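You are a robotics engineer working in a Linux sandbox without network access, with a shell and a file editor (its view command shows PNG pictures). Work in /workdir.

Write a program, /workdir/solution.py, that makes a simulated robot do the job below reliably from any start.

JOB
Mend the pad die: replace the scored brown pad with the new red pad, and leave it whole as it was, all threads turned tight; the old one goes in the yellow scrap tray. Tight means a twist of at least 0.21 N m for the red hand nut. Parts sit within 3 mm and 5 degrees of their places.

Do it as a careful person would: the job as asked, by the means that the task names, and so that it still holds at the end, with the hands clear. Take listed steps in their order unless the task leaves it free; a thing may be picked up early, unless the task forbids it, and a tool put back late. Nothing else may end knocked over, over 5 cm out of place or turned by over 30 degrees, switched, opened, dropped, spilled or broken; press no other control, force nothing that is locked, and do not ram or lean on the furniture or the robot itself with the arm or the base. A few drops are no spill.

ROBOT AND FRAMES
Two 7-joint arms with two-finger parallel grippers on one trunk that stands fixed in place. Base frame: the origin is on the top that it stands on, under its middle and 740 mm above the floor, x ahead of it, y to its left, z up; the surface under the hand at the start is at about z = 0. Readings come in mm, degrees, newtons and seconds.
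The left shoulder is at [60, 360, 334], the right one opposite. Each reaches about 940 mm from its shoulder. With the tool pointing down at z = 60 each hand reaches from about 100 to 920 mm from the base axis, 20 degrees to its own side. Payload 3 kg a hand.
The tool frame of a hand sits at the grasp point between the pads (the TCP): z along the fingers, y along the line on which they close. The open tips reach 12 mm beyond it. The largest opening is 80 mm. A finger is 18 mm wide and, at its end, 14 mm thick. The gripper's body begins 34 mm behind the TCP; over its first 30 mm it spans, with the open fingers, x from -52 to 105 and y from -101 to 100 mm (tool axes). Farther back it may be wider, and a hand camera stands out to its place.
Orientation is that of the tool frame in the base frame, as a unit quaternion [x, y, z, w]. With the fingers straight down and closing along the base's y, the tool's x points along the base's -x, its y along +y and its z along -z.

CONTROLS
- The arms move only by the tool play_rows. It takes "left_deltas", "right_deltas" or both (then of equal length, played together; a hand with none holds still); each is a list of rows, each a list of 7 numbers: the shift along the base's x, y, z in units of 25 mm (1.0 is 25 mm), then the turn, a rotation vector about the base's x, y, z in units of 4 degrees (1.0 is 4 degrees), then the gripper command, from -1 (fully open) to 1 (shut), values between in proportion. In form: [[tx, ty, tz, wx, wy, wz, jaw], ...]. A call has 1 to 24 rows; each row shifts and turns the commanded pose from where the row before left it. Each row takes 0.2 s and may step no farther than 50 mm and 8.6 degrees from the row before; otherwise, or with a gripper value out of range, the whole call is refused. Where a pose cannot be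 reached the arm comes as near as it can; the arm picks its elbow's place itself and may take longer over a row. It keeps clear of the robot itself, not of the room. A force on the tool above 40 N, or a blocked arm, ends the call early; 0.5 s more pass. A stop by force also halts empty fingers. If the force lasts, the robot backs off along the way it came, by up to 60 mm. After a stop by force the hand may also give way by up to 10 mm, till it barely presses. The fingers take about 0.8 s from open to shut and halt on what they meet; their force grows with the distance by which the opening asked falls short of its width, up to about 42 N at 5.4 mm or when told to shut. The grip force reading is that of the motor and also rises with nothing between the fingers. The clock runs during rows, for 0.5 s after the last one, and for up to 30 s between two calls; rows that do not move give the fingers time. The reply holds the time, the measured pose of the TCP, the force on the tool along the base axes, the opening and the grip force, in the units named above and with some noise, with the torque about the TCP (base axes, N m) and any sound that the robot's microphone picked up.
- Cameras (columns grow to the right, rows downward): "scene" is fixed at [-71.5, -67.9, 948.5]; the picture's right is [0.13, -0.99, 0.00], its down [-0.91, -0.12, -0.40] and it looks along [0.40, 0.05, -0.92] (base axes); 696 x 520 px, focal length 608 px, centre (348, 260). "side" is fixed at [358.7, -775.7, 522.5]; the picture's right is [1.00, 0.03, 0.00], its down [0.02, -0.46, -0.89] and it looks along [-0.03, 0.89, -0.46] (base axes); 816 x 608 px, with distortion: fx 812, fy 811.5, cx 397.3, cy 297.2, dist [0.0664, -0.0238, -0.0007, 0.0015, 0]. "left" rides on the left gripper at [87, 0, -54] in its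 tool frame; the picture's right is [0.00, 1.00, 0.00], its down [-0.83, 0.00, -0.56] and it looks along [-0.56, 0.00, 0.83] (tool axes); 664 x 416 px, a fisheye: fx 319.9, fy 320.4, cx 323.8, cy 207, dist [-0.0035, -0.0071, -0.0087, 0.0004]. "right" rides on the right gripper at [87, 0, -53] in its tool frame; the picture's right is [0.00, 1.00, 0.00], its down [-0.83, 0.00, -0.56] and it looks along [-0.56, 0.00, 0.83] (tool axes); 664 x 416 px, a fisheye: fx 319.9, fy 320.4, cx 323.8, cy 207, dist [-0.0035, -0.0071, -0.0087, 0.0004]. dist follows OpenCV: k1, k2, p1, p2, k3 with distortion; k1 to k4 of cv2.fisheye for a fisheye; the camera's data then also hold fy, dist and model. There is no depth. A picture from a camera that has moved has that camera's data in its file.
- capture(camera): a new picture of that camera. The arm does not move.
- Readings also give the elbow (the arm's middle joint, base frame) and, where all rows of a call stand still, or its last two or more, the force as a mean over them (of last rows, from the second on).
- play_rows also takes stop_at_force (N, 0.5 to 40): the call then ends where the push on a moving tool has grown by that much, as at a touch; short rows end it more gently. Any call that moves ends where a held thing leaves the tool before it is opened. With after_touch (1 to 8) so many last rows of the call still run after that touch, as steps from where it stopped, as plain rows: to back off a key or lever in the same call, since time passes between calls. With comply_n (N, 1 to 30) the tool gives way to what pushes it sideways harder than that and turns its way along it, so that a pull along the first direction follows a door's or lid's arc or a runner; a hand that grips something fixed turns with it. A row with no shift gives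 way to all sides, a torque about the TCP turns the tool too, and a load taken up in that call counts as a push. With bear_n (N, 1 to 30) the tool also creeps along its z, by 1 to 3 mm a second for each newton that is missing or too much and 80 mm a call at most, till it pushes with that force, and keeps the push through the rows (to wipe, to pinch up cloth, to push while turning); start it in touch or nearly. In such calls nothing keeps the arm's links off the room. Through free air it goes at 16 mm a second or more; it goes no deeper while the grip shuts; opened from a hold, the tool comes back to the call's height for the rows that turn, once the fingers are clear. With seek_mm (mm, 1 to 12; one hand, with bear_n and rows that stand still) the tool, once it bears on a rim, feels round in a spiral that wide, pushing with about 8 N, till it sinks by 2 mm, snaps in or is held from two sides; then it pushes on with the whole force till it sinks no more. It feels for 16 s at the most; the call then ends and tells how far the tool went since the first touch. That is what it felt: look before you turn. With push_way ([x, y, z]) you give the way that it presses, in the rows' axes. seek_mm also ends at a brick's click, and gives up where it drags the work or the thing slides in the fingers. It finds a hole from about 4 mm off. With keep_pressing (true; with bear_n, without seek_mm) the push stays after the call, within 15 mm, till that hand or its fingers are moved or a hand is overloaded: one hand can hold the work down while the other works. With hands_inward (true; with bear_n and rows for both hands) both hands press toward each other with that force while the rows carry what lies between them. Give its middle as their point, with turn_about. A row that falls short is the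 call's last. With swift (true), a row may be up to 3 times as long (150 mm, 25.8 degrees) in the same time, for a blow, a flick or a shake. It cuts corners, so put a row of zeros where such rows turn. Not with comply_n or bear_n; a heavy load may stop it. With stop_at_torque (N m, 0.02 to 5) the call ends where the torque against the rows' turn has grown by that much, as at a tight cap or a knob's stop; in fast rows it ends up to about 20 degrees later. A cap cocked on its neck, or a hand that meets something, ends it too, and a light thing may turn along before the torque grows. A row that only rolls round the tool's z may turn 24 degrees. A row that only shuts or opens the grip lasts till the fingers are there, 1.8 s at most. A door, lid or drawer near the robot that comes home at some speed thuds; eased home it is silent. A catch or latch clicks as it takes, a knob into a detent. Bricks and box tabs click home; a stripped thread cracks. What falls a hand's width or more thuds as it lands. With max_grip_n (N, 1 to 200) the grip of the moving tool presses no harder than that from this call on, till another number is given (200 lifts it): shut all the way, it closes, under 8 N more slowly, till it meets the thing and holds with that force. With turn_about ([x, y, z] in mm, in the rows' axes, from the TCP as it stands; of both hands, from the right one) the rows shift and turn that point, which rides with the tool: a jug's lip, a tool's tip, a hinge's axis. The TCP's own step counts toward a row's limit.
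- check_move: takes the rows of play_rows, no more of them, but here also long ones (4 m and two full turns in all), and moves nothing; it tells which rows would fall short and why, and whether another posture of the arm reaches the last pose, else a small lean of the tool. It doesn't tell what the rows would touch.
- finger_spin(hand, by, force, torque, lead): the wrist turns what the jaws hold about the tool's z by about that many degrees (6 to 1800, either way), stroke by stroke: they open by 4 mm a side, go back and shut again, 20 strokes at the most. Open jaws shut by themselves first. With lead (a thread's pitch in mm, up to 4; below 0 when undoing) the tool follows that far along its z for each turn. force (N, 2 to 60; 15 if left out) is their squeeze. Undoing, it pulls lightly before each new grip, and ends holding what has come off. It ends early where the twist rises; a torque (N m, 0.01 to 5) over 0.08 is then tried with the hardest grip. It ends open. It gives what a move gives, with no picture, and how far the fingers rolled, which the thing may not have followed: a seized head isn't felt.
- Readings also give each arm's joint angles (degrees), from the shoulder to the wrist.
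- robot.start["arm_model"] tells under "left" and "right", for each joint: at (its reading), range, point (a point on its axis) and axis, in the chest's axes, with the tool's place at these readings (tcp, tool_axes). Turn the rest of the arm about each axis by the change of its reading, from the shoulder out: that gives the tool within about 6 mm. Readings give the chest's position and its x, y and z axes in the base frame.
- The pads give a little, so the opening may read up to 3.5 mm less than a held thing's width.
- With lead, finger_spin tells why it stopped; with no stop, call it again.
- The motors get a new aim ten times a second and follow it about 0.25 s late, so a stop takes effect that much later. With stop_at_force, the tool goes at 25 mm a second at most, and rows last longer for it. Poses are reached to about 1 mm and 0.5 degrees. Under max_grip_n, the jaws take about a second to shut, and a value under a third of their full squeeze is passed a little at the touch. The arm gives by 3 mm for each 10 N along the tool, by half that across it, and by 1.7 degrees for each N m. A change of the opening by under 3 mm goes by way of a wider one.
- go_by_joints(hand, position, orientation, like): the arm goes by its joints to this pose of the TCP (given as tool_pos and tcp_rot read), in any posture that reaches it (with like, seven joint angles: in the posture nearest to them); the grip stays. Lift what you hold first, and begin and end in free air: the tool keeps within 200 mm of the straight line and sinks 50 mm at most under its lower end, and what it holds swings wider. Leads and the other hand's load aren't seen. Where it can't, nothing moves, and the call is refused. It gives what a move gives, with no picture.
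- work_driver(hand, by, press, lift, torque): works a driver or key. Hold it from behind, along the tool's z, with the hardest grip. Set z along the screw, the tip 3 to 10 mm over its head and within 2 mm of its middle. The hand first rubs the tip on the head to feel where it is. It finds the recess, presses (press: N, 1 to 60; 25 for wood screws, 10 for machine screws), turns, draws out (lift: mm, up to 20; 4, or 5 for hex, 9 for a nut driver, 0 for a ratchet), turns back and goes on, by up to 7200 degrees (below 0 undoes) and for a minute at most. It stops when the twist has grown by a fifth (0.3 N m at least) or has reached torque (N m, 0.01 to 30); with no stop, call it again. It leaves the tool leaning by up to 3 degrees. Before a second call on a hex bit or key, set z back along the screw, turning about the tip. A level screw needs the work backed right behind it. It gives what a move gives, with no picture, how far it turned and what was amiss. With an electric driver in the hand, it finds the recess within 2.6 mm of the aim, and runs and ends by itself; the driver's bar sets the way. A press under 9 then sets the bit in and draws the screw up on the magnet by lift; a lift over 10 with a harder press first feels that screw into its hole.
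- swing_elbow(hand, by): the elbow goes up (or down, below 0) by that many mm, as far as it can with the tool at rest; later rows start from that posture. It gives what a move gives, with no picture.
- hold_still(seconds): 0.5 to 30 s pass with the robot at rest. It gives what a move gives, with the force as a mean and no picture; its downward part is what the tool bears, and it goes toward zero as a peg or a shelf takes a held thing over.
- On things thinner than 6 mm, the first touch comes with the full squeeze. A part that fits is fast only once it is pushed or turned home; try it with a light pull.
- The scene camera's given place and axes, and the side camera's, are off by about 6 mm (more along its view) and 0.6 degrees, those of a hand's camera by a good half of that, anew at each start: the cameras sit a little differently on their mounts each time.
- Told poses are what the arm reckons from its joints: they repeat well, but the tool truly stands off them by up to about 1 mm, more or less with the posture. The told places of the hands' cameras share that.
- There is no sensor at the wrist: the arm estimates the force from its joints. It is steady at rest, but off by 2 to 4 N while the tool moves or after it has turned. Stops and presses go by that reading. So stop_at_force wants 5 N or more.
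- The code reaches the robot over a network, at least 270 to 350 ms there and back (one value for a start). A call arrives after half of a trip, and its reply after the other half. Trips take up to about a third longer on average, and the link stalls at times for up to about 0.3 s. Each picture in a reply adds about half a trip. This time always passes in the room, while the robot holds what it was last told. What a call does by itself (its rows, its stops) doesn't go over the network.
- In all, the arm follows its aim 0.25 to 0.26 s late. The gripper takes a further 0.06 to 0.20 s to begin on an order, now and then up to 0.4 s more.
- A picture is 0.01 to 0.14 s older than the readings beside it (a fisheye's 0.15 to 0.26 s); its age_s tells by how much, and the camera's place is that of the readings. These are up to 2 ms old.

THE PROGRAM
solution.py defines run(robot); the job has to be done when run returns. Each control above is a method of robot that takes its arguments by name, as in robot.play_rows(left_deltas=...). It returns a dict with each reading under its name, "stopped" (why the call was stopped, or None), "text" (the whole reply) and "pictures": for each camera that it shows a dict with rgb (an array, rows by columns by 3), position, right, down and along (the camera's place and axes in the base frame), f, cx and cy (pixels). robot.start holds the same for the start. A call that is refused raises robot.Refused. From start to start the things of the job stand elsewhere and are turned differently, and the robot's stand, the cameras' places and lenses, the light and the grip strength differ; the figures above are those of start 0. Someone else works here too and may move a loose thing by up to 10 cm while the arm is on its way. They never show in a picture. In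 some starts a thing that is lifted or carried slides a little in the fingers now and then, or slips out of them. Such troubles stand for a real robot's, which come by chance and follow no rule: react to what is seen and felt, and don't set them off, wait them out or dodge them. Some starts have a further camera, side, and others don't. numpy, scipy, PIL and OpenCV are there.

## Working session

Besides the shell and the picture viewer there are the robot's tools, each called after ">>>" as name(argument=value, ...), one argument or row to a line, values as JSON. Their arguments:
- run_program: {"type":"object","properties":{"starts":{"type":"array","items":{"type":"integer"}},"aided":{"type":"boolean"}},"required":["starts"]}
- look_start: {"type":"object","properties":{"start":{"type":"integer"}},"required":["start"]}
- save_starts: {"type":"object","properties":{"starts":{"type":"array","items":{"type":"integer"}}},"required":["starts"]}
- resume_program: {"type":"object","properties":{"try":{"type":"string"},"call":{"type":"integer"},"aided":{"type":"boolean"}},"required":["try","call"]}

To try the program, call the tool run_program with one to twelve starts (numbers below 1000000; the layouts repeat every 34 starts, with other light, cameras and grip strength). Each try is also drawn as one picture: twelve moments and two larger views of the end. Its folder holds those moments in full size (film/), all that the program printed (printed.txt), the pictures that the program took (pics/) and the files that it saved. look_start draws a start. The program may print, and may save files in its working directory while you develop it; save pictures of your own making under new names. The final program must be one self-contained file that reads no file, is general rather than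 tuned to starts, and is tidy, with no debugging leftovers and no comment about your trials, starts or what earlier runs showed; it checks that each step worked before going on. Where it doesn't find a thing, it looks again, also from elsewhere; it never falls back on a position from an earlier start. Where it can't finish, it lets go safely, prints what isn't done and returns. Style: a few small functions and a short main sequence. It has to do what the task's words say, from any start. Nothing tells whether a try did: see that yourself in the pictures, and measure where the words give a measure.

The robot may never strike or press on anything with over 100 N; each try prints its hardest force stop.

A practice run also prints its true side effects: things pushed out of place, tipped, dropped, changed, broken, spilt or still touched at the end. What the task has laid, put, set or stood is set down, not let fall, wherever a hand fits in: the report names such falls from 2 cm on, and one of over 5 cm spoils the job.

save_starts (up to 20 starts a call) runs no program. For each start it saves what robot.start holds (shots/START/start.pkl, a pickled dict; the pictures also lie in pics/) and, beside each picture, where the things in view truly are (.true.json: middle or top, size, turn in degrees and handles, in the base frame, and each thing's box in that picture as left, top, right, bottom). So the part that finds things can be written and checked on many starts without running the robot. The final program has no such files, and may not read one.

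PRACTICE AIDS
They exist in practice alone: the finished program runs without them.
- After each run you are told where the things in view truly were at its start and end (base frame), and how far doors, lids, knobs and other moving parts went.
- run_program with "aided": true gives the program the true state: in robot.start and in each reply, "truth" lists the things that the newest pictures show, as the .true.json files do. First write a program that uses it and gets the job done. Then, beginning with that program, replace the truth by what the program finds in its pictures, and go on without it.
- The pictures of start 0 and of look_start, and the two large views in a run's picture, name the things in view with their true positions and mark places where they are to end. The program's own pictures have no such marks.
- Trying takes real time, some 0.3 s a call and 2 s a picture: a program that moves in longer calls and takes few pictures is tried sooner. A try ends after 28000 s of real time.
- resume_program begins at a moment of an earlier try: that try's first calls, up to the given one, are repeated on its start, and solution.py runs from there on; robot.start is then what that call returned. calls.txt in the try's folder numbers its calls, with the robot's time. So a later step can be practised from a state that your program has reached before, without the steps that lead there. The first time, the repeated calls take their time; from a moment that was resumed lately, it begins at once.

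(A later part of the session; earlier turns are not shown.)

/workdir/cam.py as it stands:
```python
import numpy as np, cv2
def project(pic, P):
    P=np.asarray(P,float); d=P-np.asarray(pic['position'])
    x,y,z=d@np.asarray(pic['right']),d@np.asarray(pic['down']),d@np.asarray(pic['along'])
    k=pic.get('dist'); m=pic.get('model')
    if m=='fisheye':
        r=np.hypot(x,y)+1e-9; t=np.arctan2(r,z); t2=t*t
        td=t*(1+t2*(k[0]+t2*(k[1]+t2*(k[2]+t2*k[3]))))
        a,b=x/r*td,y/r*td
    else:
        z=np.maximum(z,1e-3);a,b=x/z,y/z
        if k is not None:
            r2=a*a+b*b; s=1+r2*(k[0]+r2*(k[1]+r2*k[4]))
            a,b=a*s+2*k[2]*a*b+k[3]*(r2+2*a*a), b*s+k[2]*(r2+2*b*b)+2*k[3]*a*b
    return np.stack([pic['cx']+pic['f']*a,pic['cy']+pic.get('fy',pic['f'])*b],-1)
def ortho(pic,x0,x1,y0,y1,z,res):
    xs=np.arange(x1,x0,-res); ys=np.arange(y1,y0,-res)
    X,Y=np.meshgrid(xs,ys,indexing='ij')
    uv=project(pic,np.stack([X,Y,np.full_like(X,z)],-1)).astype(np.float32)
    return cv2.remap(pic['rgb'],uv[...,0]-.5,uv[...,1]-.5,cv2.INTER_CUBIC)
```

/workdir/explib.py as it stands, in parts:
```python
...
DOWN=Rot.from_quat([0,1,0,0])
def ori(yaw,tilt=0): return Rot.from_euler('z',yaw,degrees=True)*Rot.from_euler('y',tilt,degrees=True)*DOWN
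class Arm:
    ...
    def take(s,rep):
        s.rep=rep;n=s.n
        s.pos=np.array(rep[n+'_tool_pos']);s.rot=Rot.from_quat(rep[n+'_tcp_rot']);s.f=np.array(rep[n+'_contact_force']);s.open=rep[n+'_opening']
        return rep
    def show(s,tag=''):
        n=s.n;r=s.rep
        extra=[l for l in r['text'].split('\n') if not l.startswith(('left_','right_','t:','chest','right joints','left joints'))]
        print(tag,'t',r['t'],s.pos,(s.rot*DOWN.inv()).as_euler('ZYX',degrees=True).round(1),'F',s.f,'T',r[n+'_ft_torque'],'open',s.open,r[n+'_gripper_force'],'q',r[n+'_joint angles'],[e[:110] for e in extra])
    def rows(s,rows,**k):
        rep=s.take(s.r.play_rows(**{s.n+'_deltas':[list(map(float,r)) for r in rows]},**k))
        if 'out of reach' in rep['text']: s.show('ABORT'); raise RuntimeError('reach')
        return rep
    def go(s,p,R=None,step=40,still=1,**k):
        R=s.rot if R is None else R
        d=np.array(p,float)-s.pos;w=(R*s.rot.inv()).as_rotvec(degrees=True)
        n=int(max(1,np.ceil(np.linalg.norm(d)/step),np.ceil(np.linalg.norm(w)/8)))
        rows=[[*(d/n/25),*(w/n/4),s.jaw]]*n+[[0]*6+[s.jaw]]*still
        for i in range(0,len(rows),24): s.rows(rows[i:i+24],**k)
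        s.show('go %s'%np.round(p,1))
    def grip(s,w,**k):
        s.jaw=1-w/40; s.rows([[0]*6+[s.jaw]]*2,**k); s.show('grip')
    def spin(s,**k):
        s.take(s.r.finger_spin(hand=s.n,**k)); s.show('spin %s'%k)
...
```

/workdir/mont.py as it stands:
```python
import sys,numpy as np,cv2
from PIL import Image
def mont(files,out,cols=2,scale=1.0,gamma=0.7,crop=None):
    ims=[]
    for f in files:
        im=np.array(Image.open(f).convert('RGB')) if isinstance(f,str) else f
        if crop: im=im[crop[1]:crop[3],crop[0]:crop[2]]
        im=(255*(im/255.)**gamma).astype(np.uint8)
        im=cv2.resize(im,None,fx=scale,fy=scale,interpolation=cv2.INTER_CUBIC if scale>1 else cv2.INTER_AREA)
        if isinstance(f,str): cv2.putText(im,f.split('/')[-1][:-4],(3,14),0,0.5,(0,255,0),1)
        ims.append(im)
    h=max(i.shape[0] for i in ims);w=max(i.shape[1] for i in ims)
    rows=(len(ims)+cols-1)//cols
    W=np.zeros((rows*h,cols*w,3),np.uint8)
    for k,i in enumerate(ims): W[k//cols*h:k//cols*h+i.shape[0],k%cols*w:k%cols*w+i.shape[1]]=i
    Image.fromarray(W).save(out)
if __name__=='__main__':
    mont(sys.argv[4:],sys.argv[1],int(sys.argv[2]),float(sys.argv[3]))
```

```bash
cd /workdir; head -42 runs/009_start0/printed.txt | sed "s/('and nut', \[249.0, 0.0, 7.0\], -93.0, 0), //; s/ q \[[^]]*\]//" | cut -c1-230; tail -45 runs/009_start0/calls.txt | tr '\n' ';' | sed 's/play_rows/p/g'
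```

```text
grip t 374.2 [355.1 -59.7  60.3] [-89.7  -0.1  -0.1] F [-0.7 -1.3  2. ] T [0.0, -0.06, -0.06] open 44.8 0.0 []
go [355 -60 110] t 376.0 [355.1 -59.5 110.2] [-89.8  -0.1  -0.1] F [ 0.6 -0.1 -1.7] T [0.12, 0.0, -0.05] open 44.8 0.2 []
grip t 377.6 [355.1 -59.5 110.1] [-90.2  -0.1  -0.1] F [ 0.5 -0.6 -1.9] T [0.13, 0.13, -0.09] open 69.7 0.1 []
go [ 360 -291  110] t 380.4 [ 359.6 -290.9  110.2] [-159.9    0.2    0.2] F [ 2.1  0.9 -0.6] T [-0.09, 0.4, -0.14] open 69.7 0.1 []
go [ 360.  -291.    13.5] t 383.7 [ 359.6 -291.5   13.3] [-160.3   -0.3   -0.1] F [1.7 0.7 0. ] T [0.04, 0.32, 0.01] open 69.7 0.1 []
grip t 385.8 [ 359.8 -291.4   13.3] [-160.3   -0.3   -0.1] F [ 1.3  0.3 -0.6] T [0.03, 0.53, -0.13] open 47.6 42.5 []
go [ 350 -291  100] t 387.9 [ 349.6 -290.7   99.8] [-159.9    0.2   -0.2] F [ 1.4  0.5 -5. ] T [-0.03, 0.45, -0.1] open 47.6 41.6 []
      [('r plate', [350.0, -290.0, 91.0], -160.0, 0)]
go [355 -60 100] t 391.8 [354.4 -59.7  99.9] [-90.    0.2   0. ] F [-0.1 -0.4 -2.7] T [-0.02, 0.06, -0.12] open 47.6 42.3 []
      [('r plate', [354.0, -60.0, 92.0], -90.0, 0)]
go [355 -60  85] t 393.7 [354.6 -60.4  84.9] [-90.2   0.1   0.1] F [-0.8 -1.2 -0.7] T [0.27, 0.09, 0.11] open 47.6 42.8 []
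go [355 -60  52] t 398.2 [355.  -60.7  55.7] [-89.9  -0.2  -0. ] F [ 1.5  0.3 -3. ] T [-0.17, 0.08, -0.17] open 47.6 42.1 ['stopped in row 18 (left hand): the force on the tool changed by as much as was asked; the commanded pose n
      [('r plate', [355.0, -61.0, 47.0], -90.0, 0)]
grip t 400.1 [355.1 -60.7  55.9] [-89.9  -0.2  -0. ] F [ 1.6  0.3 -1.3] T [-0.25, 0.12, -0.18] open 64.6 0.0 []
go [355 -60 100] t 401.7 [355.2 -60.3  99.7] [-89.9  -0.2  -0. ] F [ 1.5 -0.1 -3.1] T [-0.14, 0.14, -0.1] open 64.6 0.1 []
grip t 403.3 [355.2 -60.3  99.6] [-89.9  -0.2  -0. ] F [ 1.9  0.1 -3.6] T [-0.15, 0.21, -0.08] open 44.6 0.0 []
go [250 -60 100] t 406.8 [249.5 -60.6  99.8] [-1.3  0.   0.2] F [-0.5 -3.1  2.4] T [0.15, -0.6, 0.27] open 44.6 0.1 []
go [250 -60  60] t 408.0 [249.7 -59.5  59.9] [-0.7 -0.  -0.3] F [-1.5 -3.   1.5] T [0.0, -0.54, 0.1] open 44.6 0.1 []
go [250 -60  14] t 410.4 [250.4 -59.9  13.7] [-1.1  0.1 -0.2] F [-2.6 -2.9  3.1] T [0.05, -0.73, 0.34] open 44.6 0.0 []
grip t 412.4 [250.9 -59.9  13.9] [-1.1  0.1  0.2] F [-1.4 -2.   1.8] T [-0.14, -0.62, 0.04] open 29.2 42.1 []
go [250 -60 100] t 414.9 [249.6 -60.5 100.2] [-0.2  0.   0. ] F [-2.5 -3.2  1.2] T [0.15, -0.73, 0.18] open 28.6 39.5 []
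go [ 355 -146  100] t 417.3 [ 355.1 -145.1   99.4] [ 0.3  0.  -0.3] F [-2.7 -3.5  0.7] T [0.21, -0.62, 0.11] open 28.6 39.2 []
go [ 355 -146   81] t 418.7 [ 355.5 -146.1   80.9] [-0.2  0.1  0.2] F [-2.4 -4.3  2.4] T [0.17, -0.77, 0.12] open 28.4 38.5 []
      [('and nut', [354.0, -146.0, 74.0], -107.0, 0)]
go [ 355 -146   70] t 421.7 [ 355.  -146.1   74.1] [-0.3  0.2  0.2] F [0.7 1.1 0. ] T [-0.06, 0.19, -0.09] open 28.3 38.5 ['stopped in row 9 (left hand): the force on the tool changed by as much as was asked; the commanded pose no
      [('and nut', [355.0, -146.0, 67.0], -105.0, 0)]
stroke 0 t 425.5 [ 355.  -146.    73.5] [-179.8    0.1    0.2] F [ 5.2  5.8 -6.8] T [-0.35, 0.88, -0.29] open 28.7 14.2 []
      [('and nut', [355.0, -146.0, 66.0], 75.0, 0)]
stroke 1 t 432.1 [ 354.6 -145.8   72.6] [179.4  -0.1   0.3] F [ 6.5  4.8 -4.7] T [-0.22, 1.01, -0.34] open 28.8 11.7 []
      [('and nut', [355.0, -146.0, 65.0], -105.0, 0)]
stroke 2 t 438.9 [ 354.8 -146.1   72.2] [179.4   0.2  -0. ] F [ 5.7  6.6 -4.3] T [-0.42, 0.86, -0.4] open 28.7 12.1 []
      [('and nut', [355.0, -146.0, 65.0], 75.0, 0)]
stroke 3 t 445.3 [ 354.7 -146.1   70.8] [179.7   0.1  -0. ] F [ 3.5  4.5 -5. ] T [-0.21, 1.06, -0.11] open 28.8 12.1 []
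      [('and nut', [355.0, -146.0, 64.0], -105.0, 0)]
stroke 4 t 451.8 [ 354.4 -146.    70.2] [179.7   0.    0. ] F [ 5.5  6.3 -4.5] T [-0.53, 0.99, -0.62] open 28.8 11.5 []
      [('and nut', [355.0, -146.0, 63.0], 75.0, 0)]
stroke 5 t 458.6 [ 354.8 -145.9   69.7] [179.5  -0.   -0.1] F [ 4.3  4.  -3.2] T [-0.06, 1.13, -0.33] open 28.8 12.1 []
      [('and nut', [355.0, -146.0, 63.0], -105.0, 0)]
stroke 6 t 465.2 [ 354.8 -145.8   68.4] [179.5  -0.   -0.1] F [ 4.3  4.1 -4.2] T [-0.23, 0.78, -0.32] open 28.8 12.4 []
      [('and nut', [355.0, -146.0, 62.0], 75.0, 0)]
stroke 7 t 472.2 [ 354.4 -146.1   67.8] [179.3  -0.2  -0.1] F [ 3.4  8.  -3.7] T [-0.49, 1.14, -0.15] open 28.8 12.6 []
      [('and nut', [355.0, -146.0, 62.0], -105.0, 0)]
203 400.1 s p;204 401.7 s p;205 403.3 s p;206 406.8 s p;207 408.0 s p;208 408.3 s capture;209 410.4 s p;210 412.4 s p;211 412.7 s capture;212 414.9 s p;213 417.3 s p;214 418.7 s p;215 419.0 s capture;216 421.7 s p;217 422.0 s capture;218 425.5 s p;219 428.5 s p;220 432.1 s p;221 434.9 s p;222 438.9 s p;223 441.7 s p;224 445.3 s p;225 448.2 s p;226 451.8 s p;227 454.6 s p;228 458.6 s p;229 461.6 s p;230 465.2 s p;231 468.2 s p;232 472.2 s p;233 475.4 s p;234 479.1 s p;235 481.9 s p;236 485.6 s p;237 488.4 s p;238 492.4 s p;239 495.2 s p;240 498.8 s p;241 501.6 s p;242 505.5 s p;243 506.6 s p;244 510.1 s p;245 511.9 s hold_still;246 513.3 s p;247 515.2 s hold_still;
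```

```bash
cd /workdir; cat explib.py > solution.py; cat >> solution.py <<'EOF'
def run(robot):
    b=Arm(robot,'left'); b.jaw=0
    def tz(tag):
        r=b.take(robot.hold_still(seconds=1))
        n=[t for t in r['truth'] if 'nut' in t['name'] and t['centre'][2]>30][0]
        print(tag,'hand',(b.rot*DOWN.inv()).as_euler('ZYX',degrees=True)[0].round(1),b.pos,'Tz',r['left_ft_torque'][2],'open',b.open,'nut',n['yaw'],n['centre'][2],[l for l in r['text'].split('\n') if 'sound' in l or 'heard' in l])
    tz('start')
    b.go([355,-146,67.5],ori(15+22.5)); tz('pre')
    b.jaw=1
    b.rows([[0]*6+[1]]+[[0,0,0,0,0,-22.5/4,1]]*6,max_grip_n=200); tz('fast')
    b.rows([[0,0,0,0,0,-5/4,1]]*24,stop_at_torque=0.2); b.show('slow'); tz('after'); tz('after')
    for k in range(9):
        b.rows([[0,0,0,0,0,-1/4,1]]*3); print([l for l in b.rep['text'].split('\n') if not l.startswith(('left','right','t:','chest'))],end=''); tz('step')
    b.grip(40); tz('open')
    b.spin(by=90,force=15,torque=0.3,lead=1.25); tz('spun')
EOF
```

```text
(no output)
```

>>> resume_program(
  try="009_start0",
  call=239,
  aided=true,
)

```text
start 0: the program ran to its end; ended at 565 s after 30 calls; force stops 0; side effects: none; picture: runs/010_start0/film.png
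truly, at the start (base frame, mm): new red pad middle [239.0, -186.0, 20.0], turned -50.0 degrees; keeper plate middle [355.0, -60.0, 47.0], turned -90.0 degrees; red hand nut middle [355.0, 26.0, 59.0], turned -90.0 degrees; red hand nut middle [355.0, -146.0, 59.0], turned -90.0 degrees; scored brown pad middle [355.0, -60.0, 48.0], turned -90.0 degrees; yellow scrap tray top [365.0, 165.0, 4.0], turned -90.0 degrees; pad die leaflet middle [572.0, -153.0, 133.0], turned -103.0 degrees; yellow scrap tray middle [365.0, 165.0, 15.0], turned -90.0 degrees; blue banded die middle [250.0, -430.0, 32.0], turned -90.0 degrees; green banded die middle [250.0, -506.0, 32.0], turned -90.0 degrees
truly, at the end (base frame, mm): new red pad middle [355.0, -60.0, 48.0], turned -90.0 degrees; keeper plate middle [355.0, -61.0, 47.0], turned -90.0 degrees; red hand nut middle [249.0, 0.0, 7.0], turned -93.0 degrees; red hand nut middle [355.0, -146.0, 59.0], turned -125.0 degrees; scored brown pad middle [366.0, 165.0, 24.0], turned -90.0 degrees; yellow scrap tray top [365.0, 165.0, 4.0], turned -90.0 degrees; pad die leaflet middle [584.0, -153.0, 133.0], turned -100.0 degrees; blue banded die middle [250.0, -430.0, 32.0], turned -90.0 degrees; yellow scrap tray middle [365.0, 165.0, 15.0], turned -90.0 degrees; green banded die middle [250.0, -506.0, 32.0], turned -90.0 degrees; yellow banded die middle [250.0, -580.0, 32.0], turned -90.0 degrees; green banded die middle [250.0, -641.0, 32.0], turned -90.0 degrees
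start hand -0.2 [ 354.8 -146.    64.6] Tz 0.06 open 39.8 nut 105.0 60.0 []
go [ 355.  -146.    67.5] t 498.5 [ 355.5 -146.1   68.4] [37.6  0.2  0.2] F [-1.7 -1.3  1.3] T [0.21, -0.28, 0.23] open 39.8 0.2 q [70.1, 31.1, -10.0, 118.6, 10.4, 31.3, 90.2] []
pre hand 37.5 [ 355.5 -146.2   68.3] Tz 0.26 open 39.8 nut 105.0 60.0 []
fast hand -97.3 [ 355.  -146.4   67.9] Tz -0.21 open 28.8 nut -30.0 59.0 []
slow t 509.1 [ 354.9 -145.9   67.6] [177.7  -0.1   0. ] F [ 2.  -0.1 -2.3] T [-0.13, 0.26, -0.38] open 28.3 42.2 q [27.6, 36.0, 31.5, 117.4, -32.0, 35.2, -101.3] ['stopped in row 18 (left hand): the torque grew by the amount asked; the commanded pose is now the measured one']
after hand 178.1 [ 354.9 -145.9   67.5] Tz -0.2 open 28.3 nut -107.0 59.0 []
after hand 178.2 [ 355.  -145.9   67.5] Tz -0.05 open 28.3 nut -107.0 59.0 []
[]step hand 175.5 [ 355.  -145.9   67.5] Tz 0.17 open 28.3 nut -109.0 59.0 []
[]step hand 172.4 [ 355.  -145.9   67.4] Tz 0.02 open 28.3 nut -112.0 59.0 []
[]step hand 169.6 [ 355.  -145.9   67.4] Tz -0.13 open 28.4 nut -114.0 59.0 []
[]step hand 166.6 [ 355.  -145.9   67.3] Tz 0.09 open 28.4 nut -116.0 59.0 []
[]step hand 163.7 [ 355.  -145.8   67.3] Tz -0.07 open 28.4 nut -119.0 59.0 []
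[]step hand 160.9 [ 355.1 -145.8   67.3] Tz -0.03 open 28.4 nut -121.0 59.0 []
[]step hand 157.7 [ 355.1 -145.9   67.3] Tz 0.2 open 28.4 nut -123.0 59.0 []
[]step hand 154.6 [ 355.1 -145.9   67.2] Tz -0.01 open 28.6 nut -124.0 59.0 []
[]step hand 151.5 [ 355.3 -145.9   67.1] Tz 0.27 open 28.8 nut -125.0 59.0 []
grip t 543.3 [ 355.3 -145.9   67.1] [151.5  -0.2   0.1] F [ 1.4 -0.5 -2.2] T [0.04, 0.39, -0.06] open 39.8 0.1 q [23.1, 38.1, 36.1, 116.7, -37.0, 37.1, -124.4] []
open hand 151.5 [ 355.3 -145.9   67.1] Tz -0.07 open 39.8 nut -125.0 59.0 []
spin {'by': 90, 'force': 15, 'torque': 0.3, 'lead': 1.25} t 563.0 [ 355.  -145.7   67.8] [121.5   0.    0. ] F [ 1.  -0.7 -1.2] T [0.24, 0.14, 0.05] open 45.4 0.0 q [17.9, 40.7, 41.7, 116.3, -43.2, 39.4, -150.6] ['fingers rolled: 90.0', 'strokes: 2']
spun hand 121.5 [ 355.  -145.7   67.9] Tz 0.07 open 45.4 nut -125.0 59.0 []
```

```bash
cd /workdir; cat explib.py > solution.py; cat >> solution.py <<'EOF'
def run(robot):
    b=Arm(robot,'left'); b.jaw=0
    def tz(tag,n=12):
        T=[]
        for i in range(n):
            r=b.take(robot.hold_still(seconds=0.5)); T.append(r['left_ft_torque'][2])
        n=[t for t in r['truth'] if 'nut' in t['name'] and t['centre'][2]>30][0]
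        h=(b.rot*DOWN.inv()).as_euler('ZYX',degrees=True)[0].round(1)
        print(tag,'hand',h,'Tz %.3f sd %.3f'%(np.mean(T),np.std(T)),'open',b.open,'nut',n['yaw'],'lag %.1f'%((n['yaw']-h-67.5+180)%360-180))
        return T
    b.go([355,-146,67],ori(15+22.5))
    b.jaw=1
    b.rows([[0]*6+[1]]+[[0,0,0,0,0,-22.5/4,1]]*8,max_grip_n=200); print(tz('fast'))
    for k in range(16):
        b.rows([[0,0,0,0,0,-2/4,1]]*3); print([l for l in b.rep['text'].split('\n') if not l.startswith(('left','right','t:','chest'))],end=''); tz('step')
    b.grip(40); tz('open')
EOF
```

```text
(no output)
```

>>> resume_program(
  try="009_start0",
  call=239,
  aided=true,
)

```text
start 0: the program ran to its end; ended at 810 s after 235 calls; force stops 0; side effects: none; picture: runs/011_start0/film.png
truly, at the start (base frame, mm): new red pad middle [239.0, -186.0, 20.0], turned -50.0 degrees; keeper plate middle [355.0, -60.0, 47.0], turned -90.0 degrees; red hand nut middle [355.0, 26.0, 59.0], turned -90.0 degrees; red hand nut middle [355.0, -146.0, 59.0], turned -90.0 degrees; scored brown pad middle [355.0, -60.0, 48.0], turned -90.0 degrees; yellow scrap tray top [365.0, 165.0, 4.0], turned -90.0 degrees; pad die leaflet middle [572.0, -153.0, 133.0], turned -103.0 degrees; yellow scrap tray middle [365.0, 165.0, 15.0], turned -90.0 degrees; blue banded die middle [250.0, -430.0, 32.0], turned -90.0 degrees; green banded die middle [250.0, -506.0, 32.0], turned -90.0 degrees
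truly, at the end (base frame, mm): new red pad middle [355.0, -60.0, 48.0], turned -90.0 degrees; keeper plate middle [355.0, -61.0, 47.0], turned -90.0 degrees; red hand nut middle [249.0, 0.0, 7.0], turned -93.0 degrees; red hand nut middle [355.0, -146.0, 59.0], turned -125.0 degrees; scored brown pad middle [366.0, 165.0, 24.0], turned -90.0 degrees; yellow scrap tray top [365.0, 165.0, 4.0], turned -90.0 degrees; pad die leaflet middle [584.0, -153.0, 133.0], turned -100.0 degrees; blue banded die middle [250.0, -430.0, 32.0], turned -90.0 degrees; yellow scrap tray middle [365.0, 165.0, 15.0], turned -90.0 degrees; green banded die middle [250.0, -506.0, 32.0], turned -90.0 degrees; yellow banded die middle [250.0, -580.0, 32.0], turned -90.0 degrees; green banded die middle [250.0, -641.0, 32.0], turned -90.0 degrees
go [ 355 -146   67] t 496.7 [ 355.4 -146.3   67.5] [37.1 -0.1  0.1] F [-1.4 -2.1  3.4] T [0.13, -0.3, 0.08] open 39.8 0.0 q [70.3, 31.3, -10.1, 118.6, 10.1, 31.1, 90.0] []
fast hand -142.7 Tz -0.193 sd 0.029 open 28.7 nut -75.0 lag 0.2
[-0.23, -0.17, -0.15, -0.16, -0.15, -0.18, -0.21, -0.2, -0.19, -0.21, -0.24, -0.22]
[]step hand -148.7 Tz -0.312 sd 0.029 open 28.6 nut -80.0 lag 1.2
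[]step hand -154.9 Tz -0.257 sd 0.016 open 28.6 nut -86.0 lag 1.4
[]step hand -160.8 Tz -0.188 sd 0.009 open 28.6 nut -91.0 lag 2.3
[]step hand -166.9 Tz -0.337 sd 0.083 open 28.3 nut -93.0 lag 6.4
[]step hand -173.0 Tz -0.242 sd 0.052 open 28.3 nut -99.0 lag 6.5
[]step hand -178.7 Tz -0.372 sd 0.162 open 28.3 nut -104.0 lag 7.2
[]step hand 175.3 Tz -0.147 sd 0.080 open 28.3 nut -109.0 lag 8.2
[]step hand 169.4 Tz -0.292 sd 0.120 open 28.3 nut -114.0 lag 9.1
[]step hand 163.3 Tz -0.062 sd 0.104 open 28.3 nut -119.0 lag 10.2
[]step hand 157.7 Tz -0.166 sd 0.102 open 28.4 nut -124.0 lag 10.8
[]step hand 151.4 Tz -0.139 sd 0.164 open 28.8 nut -125.0 lag 16.1
[]step hand 145.3 Tz -0.314 sd 0.102 open 29.0 nut -125.0 lag 22.2
[]step hand 139.0 Tz -0.264 sd 0.144 open 28.7 nut -124.0 lag 29.5
[]step hand 133.0 Tz -0.461 sd 0.166 open 28.3 nut -123.0 lag 36.5
[]step hand 127.5 Tz -0.092 sd 0.149 open 28.4 nut -125.0 lag 40.0
[]step hand 121.4 Tz -0.103 sd 0.156 open 28.7 nut -125.0 lag 46.1
grip t 793.9 [ 355.2 -146.5   67.9] [121.4  -0.2  -0. ] F [ 5.1  5.7 -2.4] T [-0.45, 0.9, -0.21] open 39.7 0.2 q [18.3, 40.6, 41.3, 116.1, -42.5, 39.5, -151.2] []
open hand 121.4 Tz -0.199 sd 0.028 open 39.7 nut -125.0 lag 46.1
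```

```bash
cd /workdir; cat explib.py > solution.py; cat >> solution.py <<'EOF'
def run(robot):
    b=Arm(robot,'left'); b.jaw=0
    def tz(tag):
        r=b.rep
        n=[t for t in r['truth'] if 'nut' in t['name'] and t['centre'][2]>30][0]
        print(tag,'nut',n['yaw'],n['centre'],r['stopped'])
    b.go([355,-146,67],ori(15))
    for tq in (0.1,0.21,0.3,0.45,0.6,1.0):
        b.spin(by=360,force=25,torque=tq,lead=1.25); tz(tq)
        b.jaw=0; b.go([355,-146,67],ori(-60))
EOF
```

```text
(no output)
```

>>> resume_program(
  try="009_start0",
  call=239,
  aided=true,
)

```text
start 0: the program ran to its end; ended at 650 s after 13 calls; force stops 0; side effects: none; picture: runs/012_start0/film.png
truly, at the start (base frame, mm): new red pad middle [239.0, -186.0, 20.0], turned -50.0 degrees; keeper plate middle [355.0, -60.0, 47.0], turned -90.0 degrees; red hand nut middle [355.0, 26.0, 59.0], turned -90.0 degrees; red hand nut middle [355.0, -146.0, 59.0], turned -90.0 degrees; scored brown pad middle [355.0, -60.0, 48.0], turned -90.0 degrees; yellow scrap tray top [365.0, 165.0, 4.0], turned -90.0 degrees; pad die leaflet middle [572.0, -153.0, 133.0], turned -103.0 degrees; yellow scrap tray middle [365.0, 165.0, 15.0], turned -90.0 degrees; blue banded die middle [250.0, -430.0, 32.0], turned -90.0 degrees; green banded die middle [250.0, -506.0, 32.0], turned -90.0 degrees
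truly, at the end (base frame, mm): new red pad middle [355.0, -60.0, 48.0], turned -90.0 degrees; keeper plate middle [355.0, -61.0, 47.0], turned -90.0 degrees; red hand nut middle [249.0, 0.0, 7.0], turned -93.0 degrees; red hand nut middle [355.0, -146.0, 59.0], turned -123.0 degrees; scored brown pad middle [366.0, 165.0, 24.0], turned -90.0 degrees; yellow scrap tray top [365.0, 165.0, 4.0], turned -90.0 degrees; pad die leaflet middle [584.0, -153.0, 133.0], turned -100.0 degrees; blue banded die middle [250.0, -430.0, 32.0], turned -90.0 degrees; yellow scrap tray middle [365.0, 165.0, 15.0], turned -90.0 degrees; green banded die middle [250.0, -506.0, 32.0], turned -90.0 degrees; yellow banded die middle [250.0, -580.0, 32.0], turned -90.0 degrees; green banded die middle [250.0, -641.0, 32.0], turned -90.0 degrees
66.9] [-85.2   0.    0. ] F [ 4.1  2.7 -2.3] T [-0.07, 0.87, -0.23] open 45.5 0.0 q [43.6, 32.0, 15.6, 118.5, -16.0, 31.5, -14.6] ['fingers rolled: 18.0', 'strokes: 2', 'stopped: the twist at the wrist rose to the torque asked for']
0.21 nut -100.0 [355.0, -146.0, 59.0] the twist at the wrist rose to the torque asked for
go [ 355 -146   67] t 533.1 [ 355.2 -145.9   66.7] [-59.7  -0.1  -0.2] F [ 2.4  1.8 -2.6] T [-0.13, 0.42, 0.08] open 39.8 0.1 q [48.2, 31.4, 11.1, 118.7, -10.9, 30.8, 7.4] []
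spin {'by': 360, 'force': 25, 'torque': 0.3, 'lead': 1.25} t 551.0 [ 354.6 -146.2   66.7] [-158.     0.3    0.1] F [ 5.6  3.8 -3.7] T [-0.19, 1.03, -0.21] open 44.6 0.0 q [29.4, 35.5, 29.7, 117.5, -31.0, 34.6, -77.4] ['fingers rolled: 86.0', 'strokes: 3', 'stopped: the twist at the wrist rose to the torque asked for']
0.3 nut -112.0 [355.0, -146.0, 59.0] the twist at the wrist rose to the torque asked for
go [ 355 -146   67] t 554.6 [ 355.  -146.    66.9] [-60.   -0.2  -0. ] F [ 3.4  3.  -2. ] T [-0.22, 0.57, -0.14] open 40.8 0.2 q [47.1, 31.4, 12.1, 118.8, -12.4, 30.7, 8.2] []
spin {'by': 360, 'force': 25, 'torque': 0.45, 'lead': 1.25} t 588.2 [ 353.1 -145.    68.5] [120.9  -0.1   0.1] F [ 4.6  2.6 -4.2] T [-0.1, 0.85, -0.16] open 45.2 0.1 q [14.7, 42.6, 45.2, 116.1, -46.8, 41.3, -149.1] ['fingers rolled: 360.0', 'strokes: 4']
0.45 nut -118.0 [355.0, -146.0, 59.0] None
go [ 355 -146   67] t 593.8 [ 356.1 -145.3   65.6] [-59.7  -0.1  -0.1] F [ 3.1  1.5 -2.5] T [0.04, 0.55, -0.19] open 40.6 0.2 q [45.0, 31.9, 14.0, 118.6, -14.2, 31.1, 9.5] []
spin {'by': 360, 'force': 25, 'torque': 0.6, 'lead': 1.25} t 616.5 [ 355.2 -146.5   68.6] [120.7   0.1   0.2] F [ 3.3  3.8 -2.9] T [-0.3, 0.63, -0.24] open 45.2 0.0 q [13.8, 43.5, 46.2, 115.7, -47.8, 41.8, -149.1] ['fingers rolled: 360.0', 'strokes: 3']
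0.6 nut -122.0 [355.0, -146.0, 59.0] None
go [ 355 -146   67] t 622.7 [ 354.7 -146.4   66.4] [-60.1  -0.1  -0.1] F [ 2.3  2.4 -1.4] T [-0.28, 0.41, 0.0] open 41.0 0.0 q [44.0, 32.0, 15.2, 118.5, -15.2, 31.3, 10.0] []
spin {'by': 360, 'force': 25, 'torque': 1.0, 'lead': 1.25} t 643.7 [ 355.  -146.3   69.4] [120.4   0.3  -0. ] F [ 4.5  3.8 -3.6] T [-0.29, 0.9, -0.47] open 45.1 0.0 q [13.3, 43.6, 46.7, 115.8, -48.6, 41.9, -148.7] ['fingers rolled: 360.0', 'strokes: 3']
1.0 nut -123.0 [355.0, -146.0, 59.0] None
go [ 355 -146   67] t 649.8 [ 355.1 -145.9   66.9] [-60.2   0.1   0.1] F [ 4.1  1.3 -2.8] T [-0.04, 0.59, -0.19] open 41.3 0.1 q [43.3, 32.0, 15.8, 118.5, -16.3, 31.5, 10.6] []
```

```bash
cd /workdir; head -5 runs/012_start0/printed.txt | sed 's/ q \[[^]]*\]//'; grep -n -e "^stroke [0-3] " runs/007_start0/printed.txt | head -0
```

```text
go [ 355 -146   67] t 496.1 [ 355.4 -146.1   67.4] [14.6  0.1  0.2] F [ 0.3 -0.9  1.4] T [0.16, -0.08, 0.19] open 39.8 0.0 []
spin {'by': 360, 'force': 25, 'torque': 0.1, 'lead': 1.25} t 514.1 [ 355.  -146.2   66.9] [-122.8    0.3   -0.2] F [ 5.2  4.  -2.9] T [-0.23, 0.9, -0.26] open 45.2 0.2 ['fingers rolled: 184.0', 'strokes: 3', 'stopped: the twist at the wrist rose to the torque asked for']
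0.1 nut -90.0 [355.0, -146.0, 59.0] the twist at the wrist rose to the torque asked for
go [ 355 -146   67] t 517.2 [ 354.8 -146.4   67.1] [-60.    0.1   0.1] F [ 2.1  1.5 -1.8] T [0.1, 0.5, -0.3] open 41.9 0.0 []
spin {'by': 360, 'force': 25, 'torque': 0.21, 'lead': 1.25} t 531.3 [ 354.9 -146.    66.9] [-85.2   0.    0. ] F [ 4.1  2.7 -2.3] T [-0.07, 0.87, -0.23] open 45.5 0.0 ['fingers rolled: 18.0', 'strokes: 2', 'stopped: the twist at the wrist rose to the torque asked for']
```

```bash
cd /workdir
python - <<'EOF'
import pickle,numpy as np,cv2,json,glob
from cam import *
st={}
for i in range(34):
    s=pickle.load(open(f'shots/{i}/start.pkl','rb'))
    for c in ('scene','side'):
        p=s['pictures'][c]
        img=cv2.GaussianBlur(p['rgb'].astype(np.float32),(0,0),0.8)
        g=img.reshape(-1,3); g=g[g.mean(1)>30]; wb=np.median(g/g.mean(1,keepdims=True),0)
        hsv=cv2.cvtColor(img/wb/255,cv2.COLOR_RGB2HSV)
        for t in json.load(open(f'shots/{i}/pics/000_{c}.true.json'))['things']:
            if 'centre' not in t: continue
            C=np.array(t['centre']); off={'new red pad':[0,0,20],'keeper plate':[0,58,5],'red hand nut':[9,0,7],'scored brown pad':[-9,0,20],'yellow scrap tray':[0,0,-11]}.get(t['name'])
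            if off is None: continue
            L=[(t['name'],C+off)]
            if t['name']=='keeper plate': L+=[('table',C+[-20,-300,-47]),('orange',C+[0,-450,0])]
            for n,P in L:
                u,v=project(p,P).astype(int)
                if 0<=v<hsv.shape[0] and 0<=u<hsv.shape[1]:
                    h=hsv[v,u].copy(); h[0]=(h[0]+60)%360-60
                    if n=='orange' and h[1]<.5: continue
                    st.setdefault(n,[]).append(h)
for k,v in st.items(): print(k,len(v),[np.percentile(np.array(v)[:,j],[0,5,50,95,100]).round(2).tolist() for j in range(3)])
print({(c,p['rgb'].shape,p.get('model')) for i in range(34) for c,p in pickle.load(open(f'shots/{i}/start.pkl','rb'))['pictures'].items()})
for i in range(0,34,5):
    s=pickle.load(open(f'shots/{i}/start.pkl','rb'));p=s['pictures']['right'];print(p['f'],p['position']-s['right_tool_pos'],p['along'],s['pictures']['scene']['f'],s['pictures']['side']['position'],s['right_tcp_rot'])
EOF
```

```text
new red pad 68 [[-19.6, 1.53, 2.81, 4.29, 186.83], [0.01, 0.06, 0.77, 0.83, 0.84], [0.14, 0.26, 0.4, 0.51, 0.58]]
keeper plate 68 [[-48.6, 9.51, 217.66, 230.21, 282.44], [0.26, 0.44, 0.61, 0.76, 0.88], [0.09, 0.15, 0.22, 0.31, 0.35]]
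table 53 [[-28.81, -9.53, 143.42, 258.28, 270.45], [0.0, 0.0, 0.01, 0.33, 0.84], [0.24, 0.27, 0.34, 0.5, 0.62]]
orange 31 [[-1.48, 15.97, 22.43, 23.66, 23.87], [0.59, 0.61, 0.88, 0.92, 0.96], [0.05, 0.16, 0.52, 0.63, 0.7]]
red hand nut 136 [[-31.59, -14.42, 3.12, 241.91, 298.22], [0.0, 0.02, 0.67, 0.87, 0.99], [0.1, 0.16, 0.31, 0.42, 0.5]]
scored brown pad 68 [[-47.59, -18.77, 19.39, 234.04, 273.85], [0.01, 0.08, 0.51, 0.6, 0.73], [0.09, 0.12, 0.23, 0.32, 0.35]]
yellow scrap tray 58 [[1.72, 34.42, 45.13, 61.92, 229.6], [0.01, 0.4, 0.87, 0.92, 0.94], [0.12, 0.15, 0.41, 0.49, 0.53]]
{('left', (416, 664, 3), 'fisheye'), ('right', (416, 664, 3), 'fisheye'), ('side', (608, 816, 3), 'radial'), ('scene', (520, 696, 3), None)}
319.9 [-87.5  -0.1  53.1] [ 0.5626  0.0012 -0.8267] 607.5 [ 358.7 -775.7  522.5] [0.0, 1.0, 0.0, 0.0]
319.9 [-86.8  -0.6  53.6] [ 5.613e-01  2.000e-04 -8.277e-01] 546.4 [ 286.6 -865.4  356.8] [0.0, 1.0, 0.0, 0.0]
319.9 [-87.   -0.3  53.5] [ 0.5629 -0.0022 -0.8265] 503.9 [  21.1 -873.2  488.9] [0.0, 1.0, 0.0, 0.0]
319.9 [-86.9   0.6  53.1] [ 5.625e-01  5.000e-04 -8.267e-01] 541.8 [ 188.5 -666.8  447.4] [0.0, 1.0, 0.0, 0.0]
319.9 [-86.1   0.   53.2] [ 0.5622 -0.     -0.8269] 714.3 [-585.9 -545.3  636.6] [0.0, 1.0, 0.0, 0.0]
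319.9 [-86.4   0.4  53.5] [ 5.623e-01  8.000e-04 -8.270e-01] 651.4 [-355.5 -429.1 1131.4] [0.0, 1.0, 0.0, 0.0]
319.9 [-86.2   0.5  53.4] [ 0.5631  0.0014 -0.8264] 613.6 [ 562.4 -788.5  356.6] [0.002, 1.0, 0.001, 0.001]
```

```bash
mkdir -p /workdir/src; cd /workdir; cat > src/a_geometry.py <<'EOF'
"""Mend the pad die: nuts and keeper off, pads swapped, keeper and nuts back on.

Lengths are in mm and angles in degrees. A pose is a 4 x 4 matrix, in the base frame unless
said otherwise. A part's own frame sits at its middle, with x along its length and z up.
"""
import itertools
from dataclasses import dataclass

import cv2
import numpy as np
from numpy.linalg import inv, norm
from scipy.optimize import least_squares
from scipy.spatial import ConvexHull
from scipy.spatial.transform import Rotation


# ---------------------------------------------------------------- poses and shapes

def pose(x=0.0, y=0.0, z=0.0, yaw=0.0, pitch=0.0, roll=0.0):
    matrix = np.eye(4)
    matrix[:3, :3] = Rotation.from_euler("ZYX", [yaw, pitch, roll], degrees=True).as_matrix()
    matrix[:3, 3] = x, y, z
    return matrix


def moved(at, shift=(0, 0, 0), turn=(0, 0, 0)):
    """The pose shifted, and turned about its own origin by a rotation vector."""
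    matrix = at.copy()
    matrix[:3, :3] = cv2.Rodrigues(np.radians(np.asarray(turn, float)))[0] @ at[:3, :3]
    matrix[:3, 3] += shift
    return matrix


def raised(at, by):
    return moved(at, (0, 0, by))


def at_height(at, z):
    return raised(at, z - at[2, 3])


def difference(start, end):
    """The shift and the rotation vector that lead from one pose to another."""
    turn = Rotation.from_matrix(end[:3, :3] @ start[:3, :3].T).as_rotvec(degrees=True)
    return end[:3, 3] - start[:3, 3], turn


def transform(at, points):
    return points @ at[:3, :3].T + at[:3, 3]


def yaw_of(at):
    return np.degrees(np.arctan2(-at[0, 1], at[1, 1]))


def tilt_of(at):
    return np.degrees(np.arccos(np.clip(at[2, 2], -1, 1)))


def wrapped(angle, period=360):
    return (angle + period / 2) % period - period / 2


class Solid:
    """A convex body between two rings of corners."""

    def __init__(self, low, high):
        low, high = np.array(low, float), np.array(high, float)
        self.corners = np.vstack([low, high])
        self.planes = np.unique(ConvexHull(self.corners).equations.round(5), axis=0)
        starts = np.vstack([low, high, low])
        ends = np.vstack([np.roll(low, 1, 0), np.roll(high, 1, 0), high])
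        points, tangents = [], []
        for start, edge in zip(starts, ends - starts):
            count = int(np.ceil(norm(edge) / 5))
            points += [start + edge * (k + 0.5) / count for k in range(count)]
            tangents += [edge / norm(edge)] * count
        self.points, self.tangents = np.array(points), np.array(tangents)


class Shape:
    """A union of solids, with points spread along their edges."""

    def __init__(self, *solids):
        self.solids = solids
        self.corners = np.vstack([solid.corners for solid in solids])
        self.points = np.vstack([solid.points for solid in solids])
        self.tangents = np.vstack([solid.tangents for solid in solids])

    def depth(self, at, origin, rays):
        """How far each ray runs before it meets the shape; infinite where it misses."""
        origin, rays = transform(inv(at), origin), rays @ at[:3, :3]
        depth = np.full(rays.shape[:-1], np.inf)
        for solid in self.solids:
            normals, offsets = solid.planes[:, :3], solid.planes[:, 3]
            rate = rays @ normals.T + 1e-12
            run = -(normals @ origin + offsets) / rate
            enter = np.where(rate < 0, run, -np.inf).max(-1)
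            leave = np.where(rate > 0, run, np.inf).min(-1)
            depth = np.where((enter < leave) & (enter > 0), np.minimum(depth, enter), depth)
        return depth

    def distance(self, at, points):
        """A lower bound of each point's distance from the shape; negative inside."""
        points = transform(inv(at), points)
        return np.min([(points @ solid.planes[:, :3].T + solid.planes[:, 3]).max(-1)
                       for solid in self.solids], axis=0)

    def standing(self, at, floor):
        """The pose raised or lowered until the shape's lowest point is at that height."""
        return raised(at, floor - transform(at, self.corners)[:, 2].min())


def ring(x0, x1, y0, y1, z):
    return [(x0, y0, z), (x1, y0, z), (x1, y1, z), (x0, y1, z)]


def box(x0, x1, y0, y1, z0, z1):
    return Solid(ring(x0, x1, y0, y1, z0), ring(x0, x1, y0, y1, z1))


def cylinder(radius, z0, z1, at=np.eye(4), sides=16):
    angles = np.arange(sides) * 2 * np.pi / sides
    rim = radius * np.c_[np.cos(angles), np.sin(angles), np.zeros(sides)]
    return Solid(transform(at, rim + (0, 0, z0)), transform(at, rim + (0, 0, z1)))
EOF
cat > t_dims.py <<'EOF'
exec(open('src/a_geometry.py').read())
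import pickle
from cam import *
from mont import mont
def L(run,n):
    r=pickle.load(open(f'runs/{run}_start0/{n}.pkl','rb')); c=list(r['pictures'])[0]; return r,c,r['pictures'][c]
for run,n in [('007','c0'),('007','c1'),('007','c2'),('007','n-60'),('007','p4'),('008','r0'),('008','r1'),('008','r3')]:
    r,c,p=L(run,n); R=Rotation.from_quat(r[c+'_tcp_rot']).as_matrix()
    print(c,(R.T@(p['position']-r[c+'_tool_pos'])).round(2),(R.T@p['along']).round(4),p['age_s'])
ims=[]
r,c,p=L('007','n-60'); ims.append(ortho(p,225.,275.,-85.,-35.,13,0.1))
r,c,p=L('007','c1'); ims.append(ortho(p,330.,380.,-171.,-121.,65,0.1))
r,c,p=L('007','h-60'); ims.append(cv2.resize(p['rgb'][220:360,252:392],(500,500),interpolation=cv2.INTER_CUBIC))
r,c,p=L('005','v4'); u,v=project(p,[355,-145,85]).astype(int); ims.append(cv2.resize(p['rgb'][v-35:v+35,u-35:u+35],(500,500),interpolation=cv2.INTER_CUBIC))
mont(ims,'pics/a.png',4,.9)
EOF
python t_dims.py
```

```text
Traceback (most recent call last):
  File "/workdir/t_dims.py", line 8, in <module>
    r,c,p=L(run,n); R=Rotation.from_quat(r[c+'_tcp_rot']).as_matrix()
                                         ~^^^^^^^^^^^^^^
KeyError: 'right_tcp_rot'
```

View /workdir/pics/a.png

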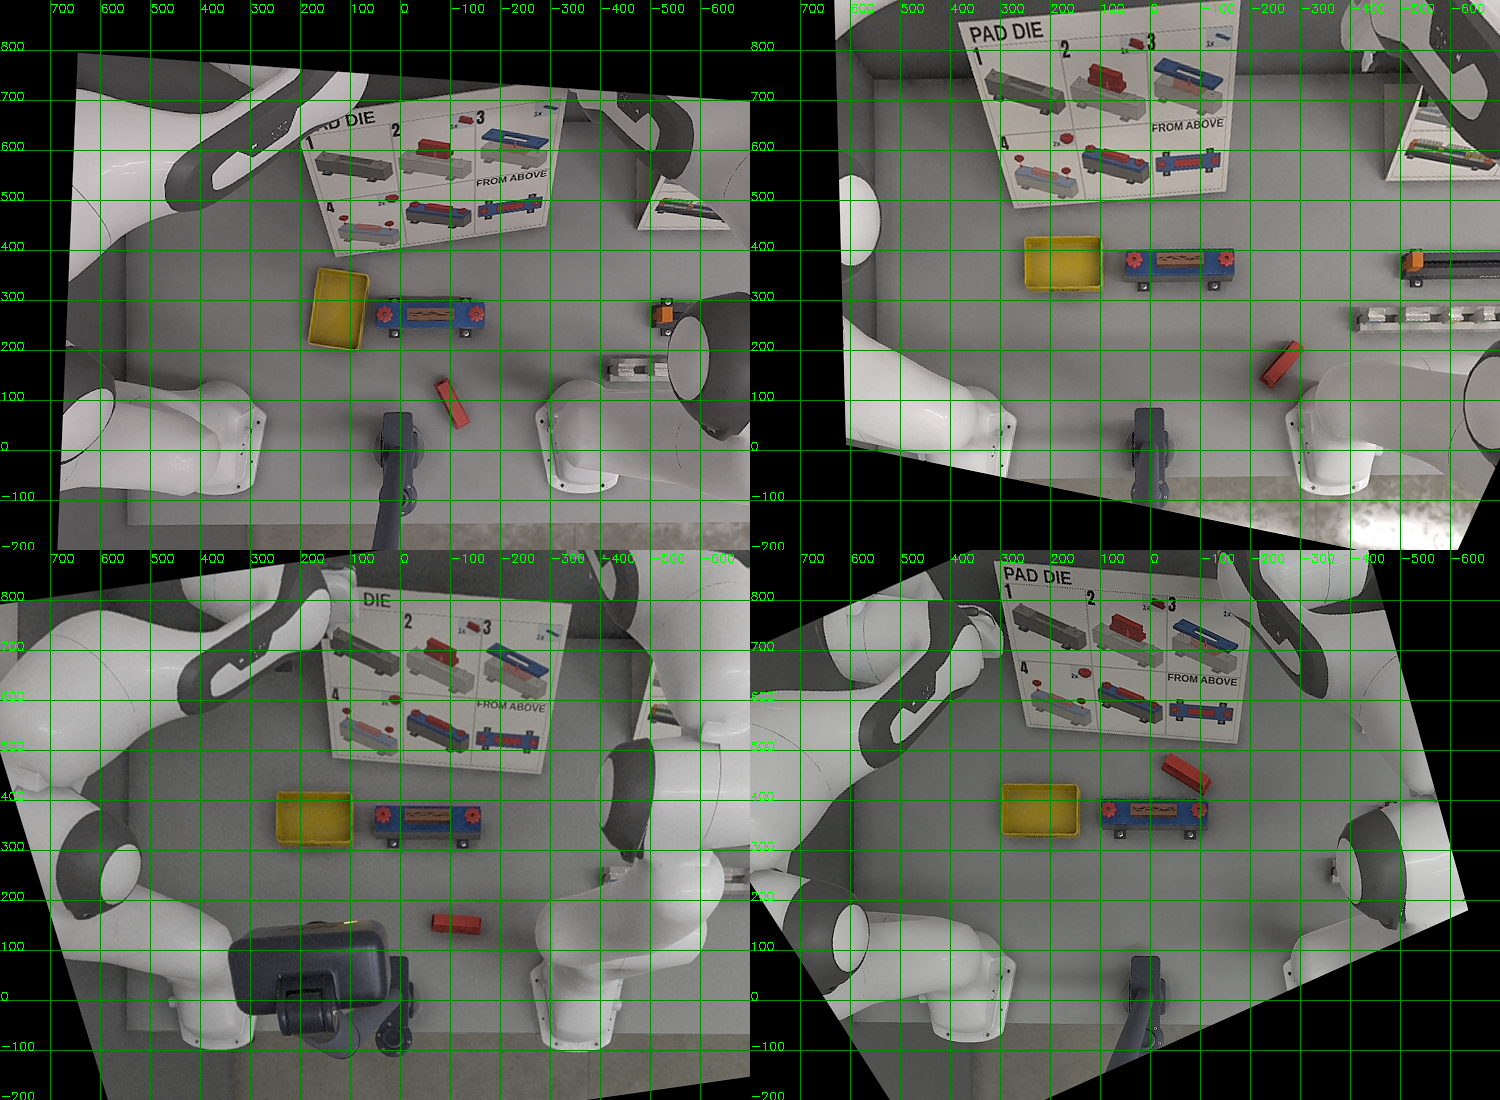

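```bash
cd /workdir; python - <<'EOF'
s=open('t_dims.py').read()
a=s.index("for run,n in"); b=s.index("ims=[]")
s=s[:a]+'''for run,n,P,E in [('007','c0',[354.5,-60,130],[0,0,0]),('007','c1',[355.3,-59.9,130],[89.8,.1,.2]),('007','c2',[355.3,-60,129.7],[179.2,0,-.3]),('007','n-60',[249.5,-60.5,60.1],[.3,-.1,-.3]),('007','p4',[360.2,-289.9,109.9],[20,-.1,.1]),('008','r0',[239.2,-186.1,99.6],[-50.1,-.3,-.1]),('008','r1',[239.6,-186.3,100.8],[-140,.1,.1]),('008','r3',[354.9,-60,104.9],[-90,.2,0])]:
    r,c,p=L(run,n); R=(Rotation.from_euler('ZYX',E,degrees=True)*Rotation.from_quat([0,1,0,0])).as_matrix()
    print(c,(R.T@(p['position']-P)).round(2),(R.T@p['along']).round(4),p['age_s'])
print(r.keys(),r['text'])
'''+s[b:]
open('t_dims.py','w').write(s)
EOF
python t_dims.py
```

```text
right [ 87.2  -0.4 -53.5] [-0.5627  0.001   0.8266] 0.221
right [ 86.6    0.58 -53.45] [-0.5623 -0.      0.827 ] 0.203
right [ 86.02   0.22 -53.5 ] [-0.5616 -0.0021  0.8274] 0.202
right [ 87.11  -0.22 -53.55] [-5.619e-01  3.000e-04  8.273e-01] 0.204
right [ 87.34   0.2  -53.35] [-5.620e-01  2.000e-04  8.272e-01] 0.21
left [ 85.91  -0.76 -54.05] [-5.622e-01  2.000e-04  8.271e-01] 0.216
left [ 85.04   0.75 -53.85] [-5.616e-01  2.000e-04  8.274e-01] 0.205
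left [ 85.39  -0.6  -53.8 ] [-0.5626  0.0013  0.8267] 0.209
dict_keys(['stopped', 'text', 'taken', 'truth', 'pictures']) taken
```

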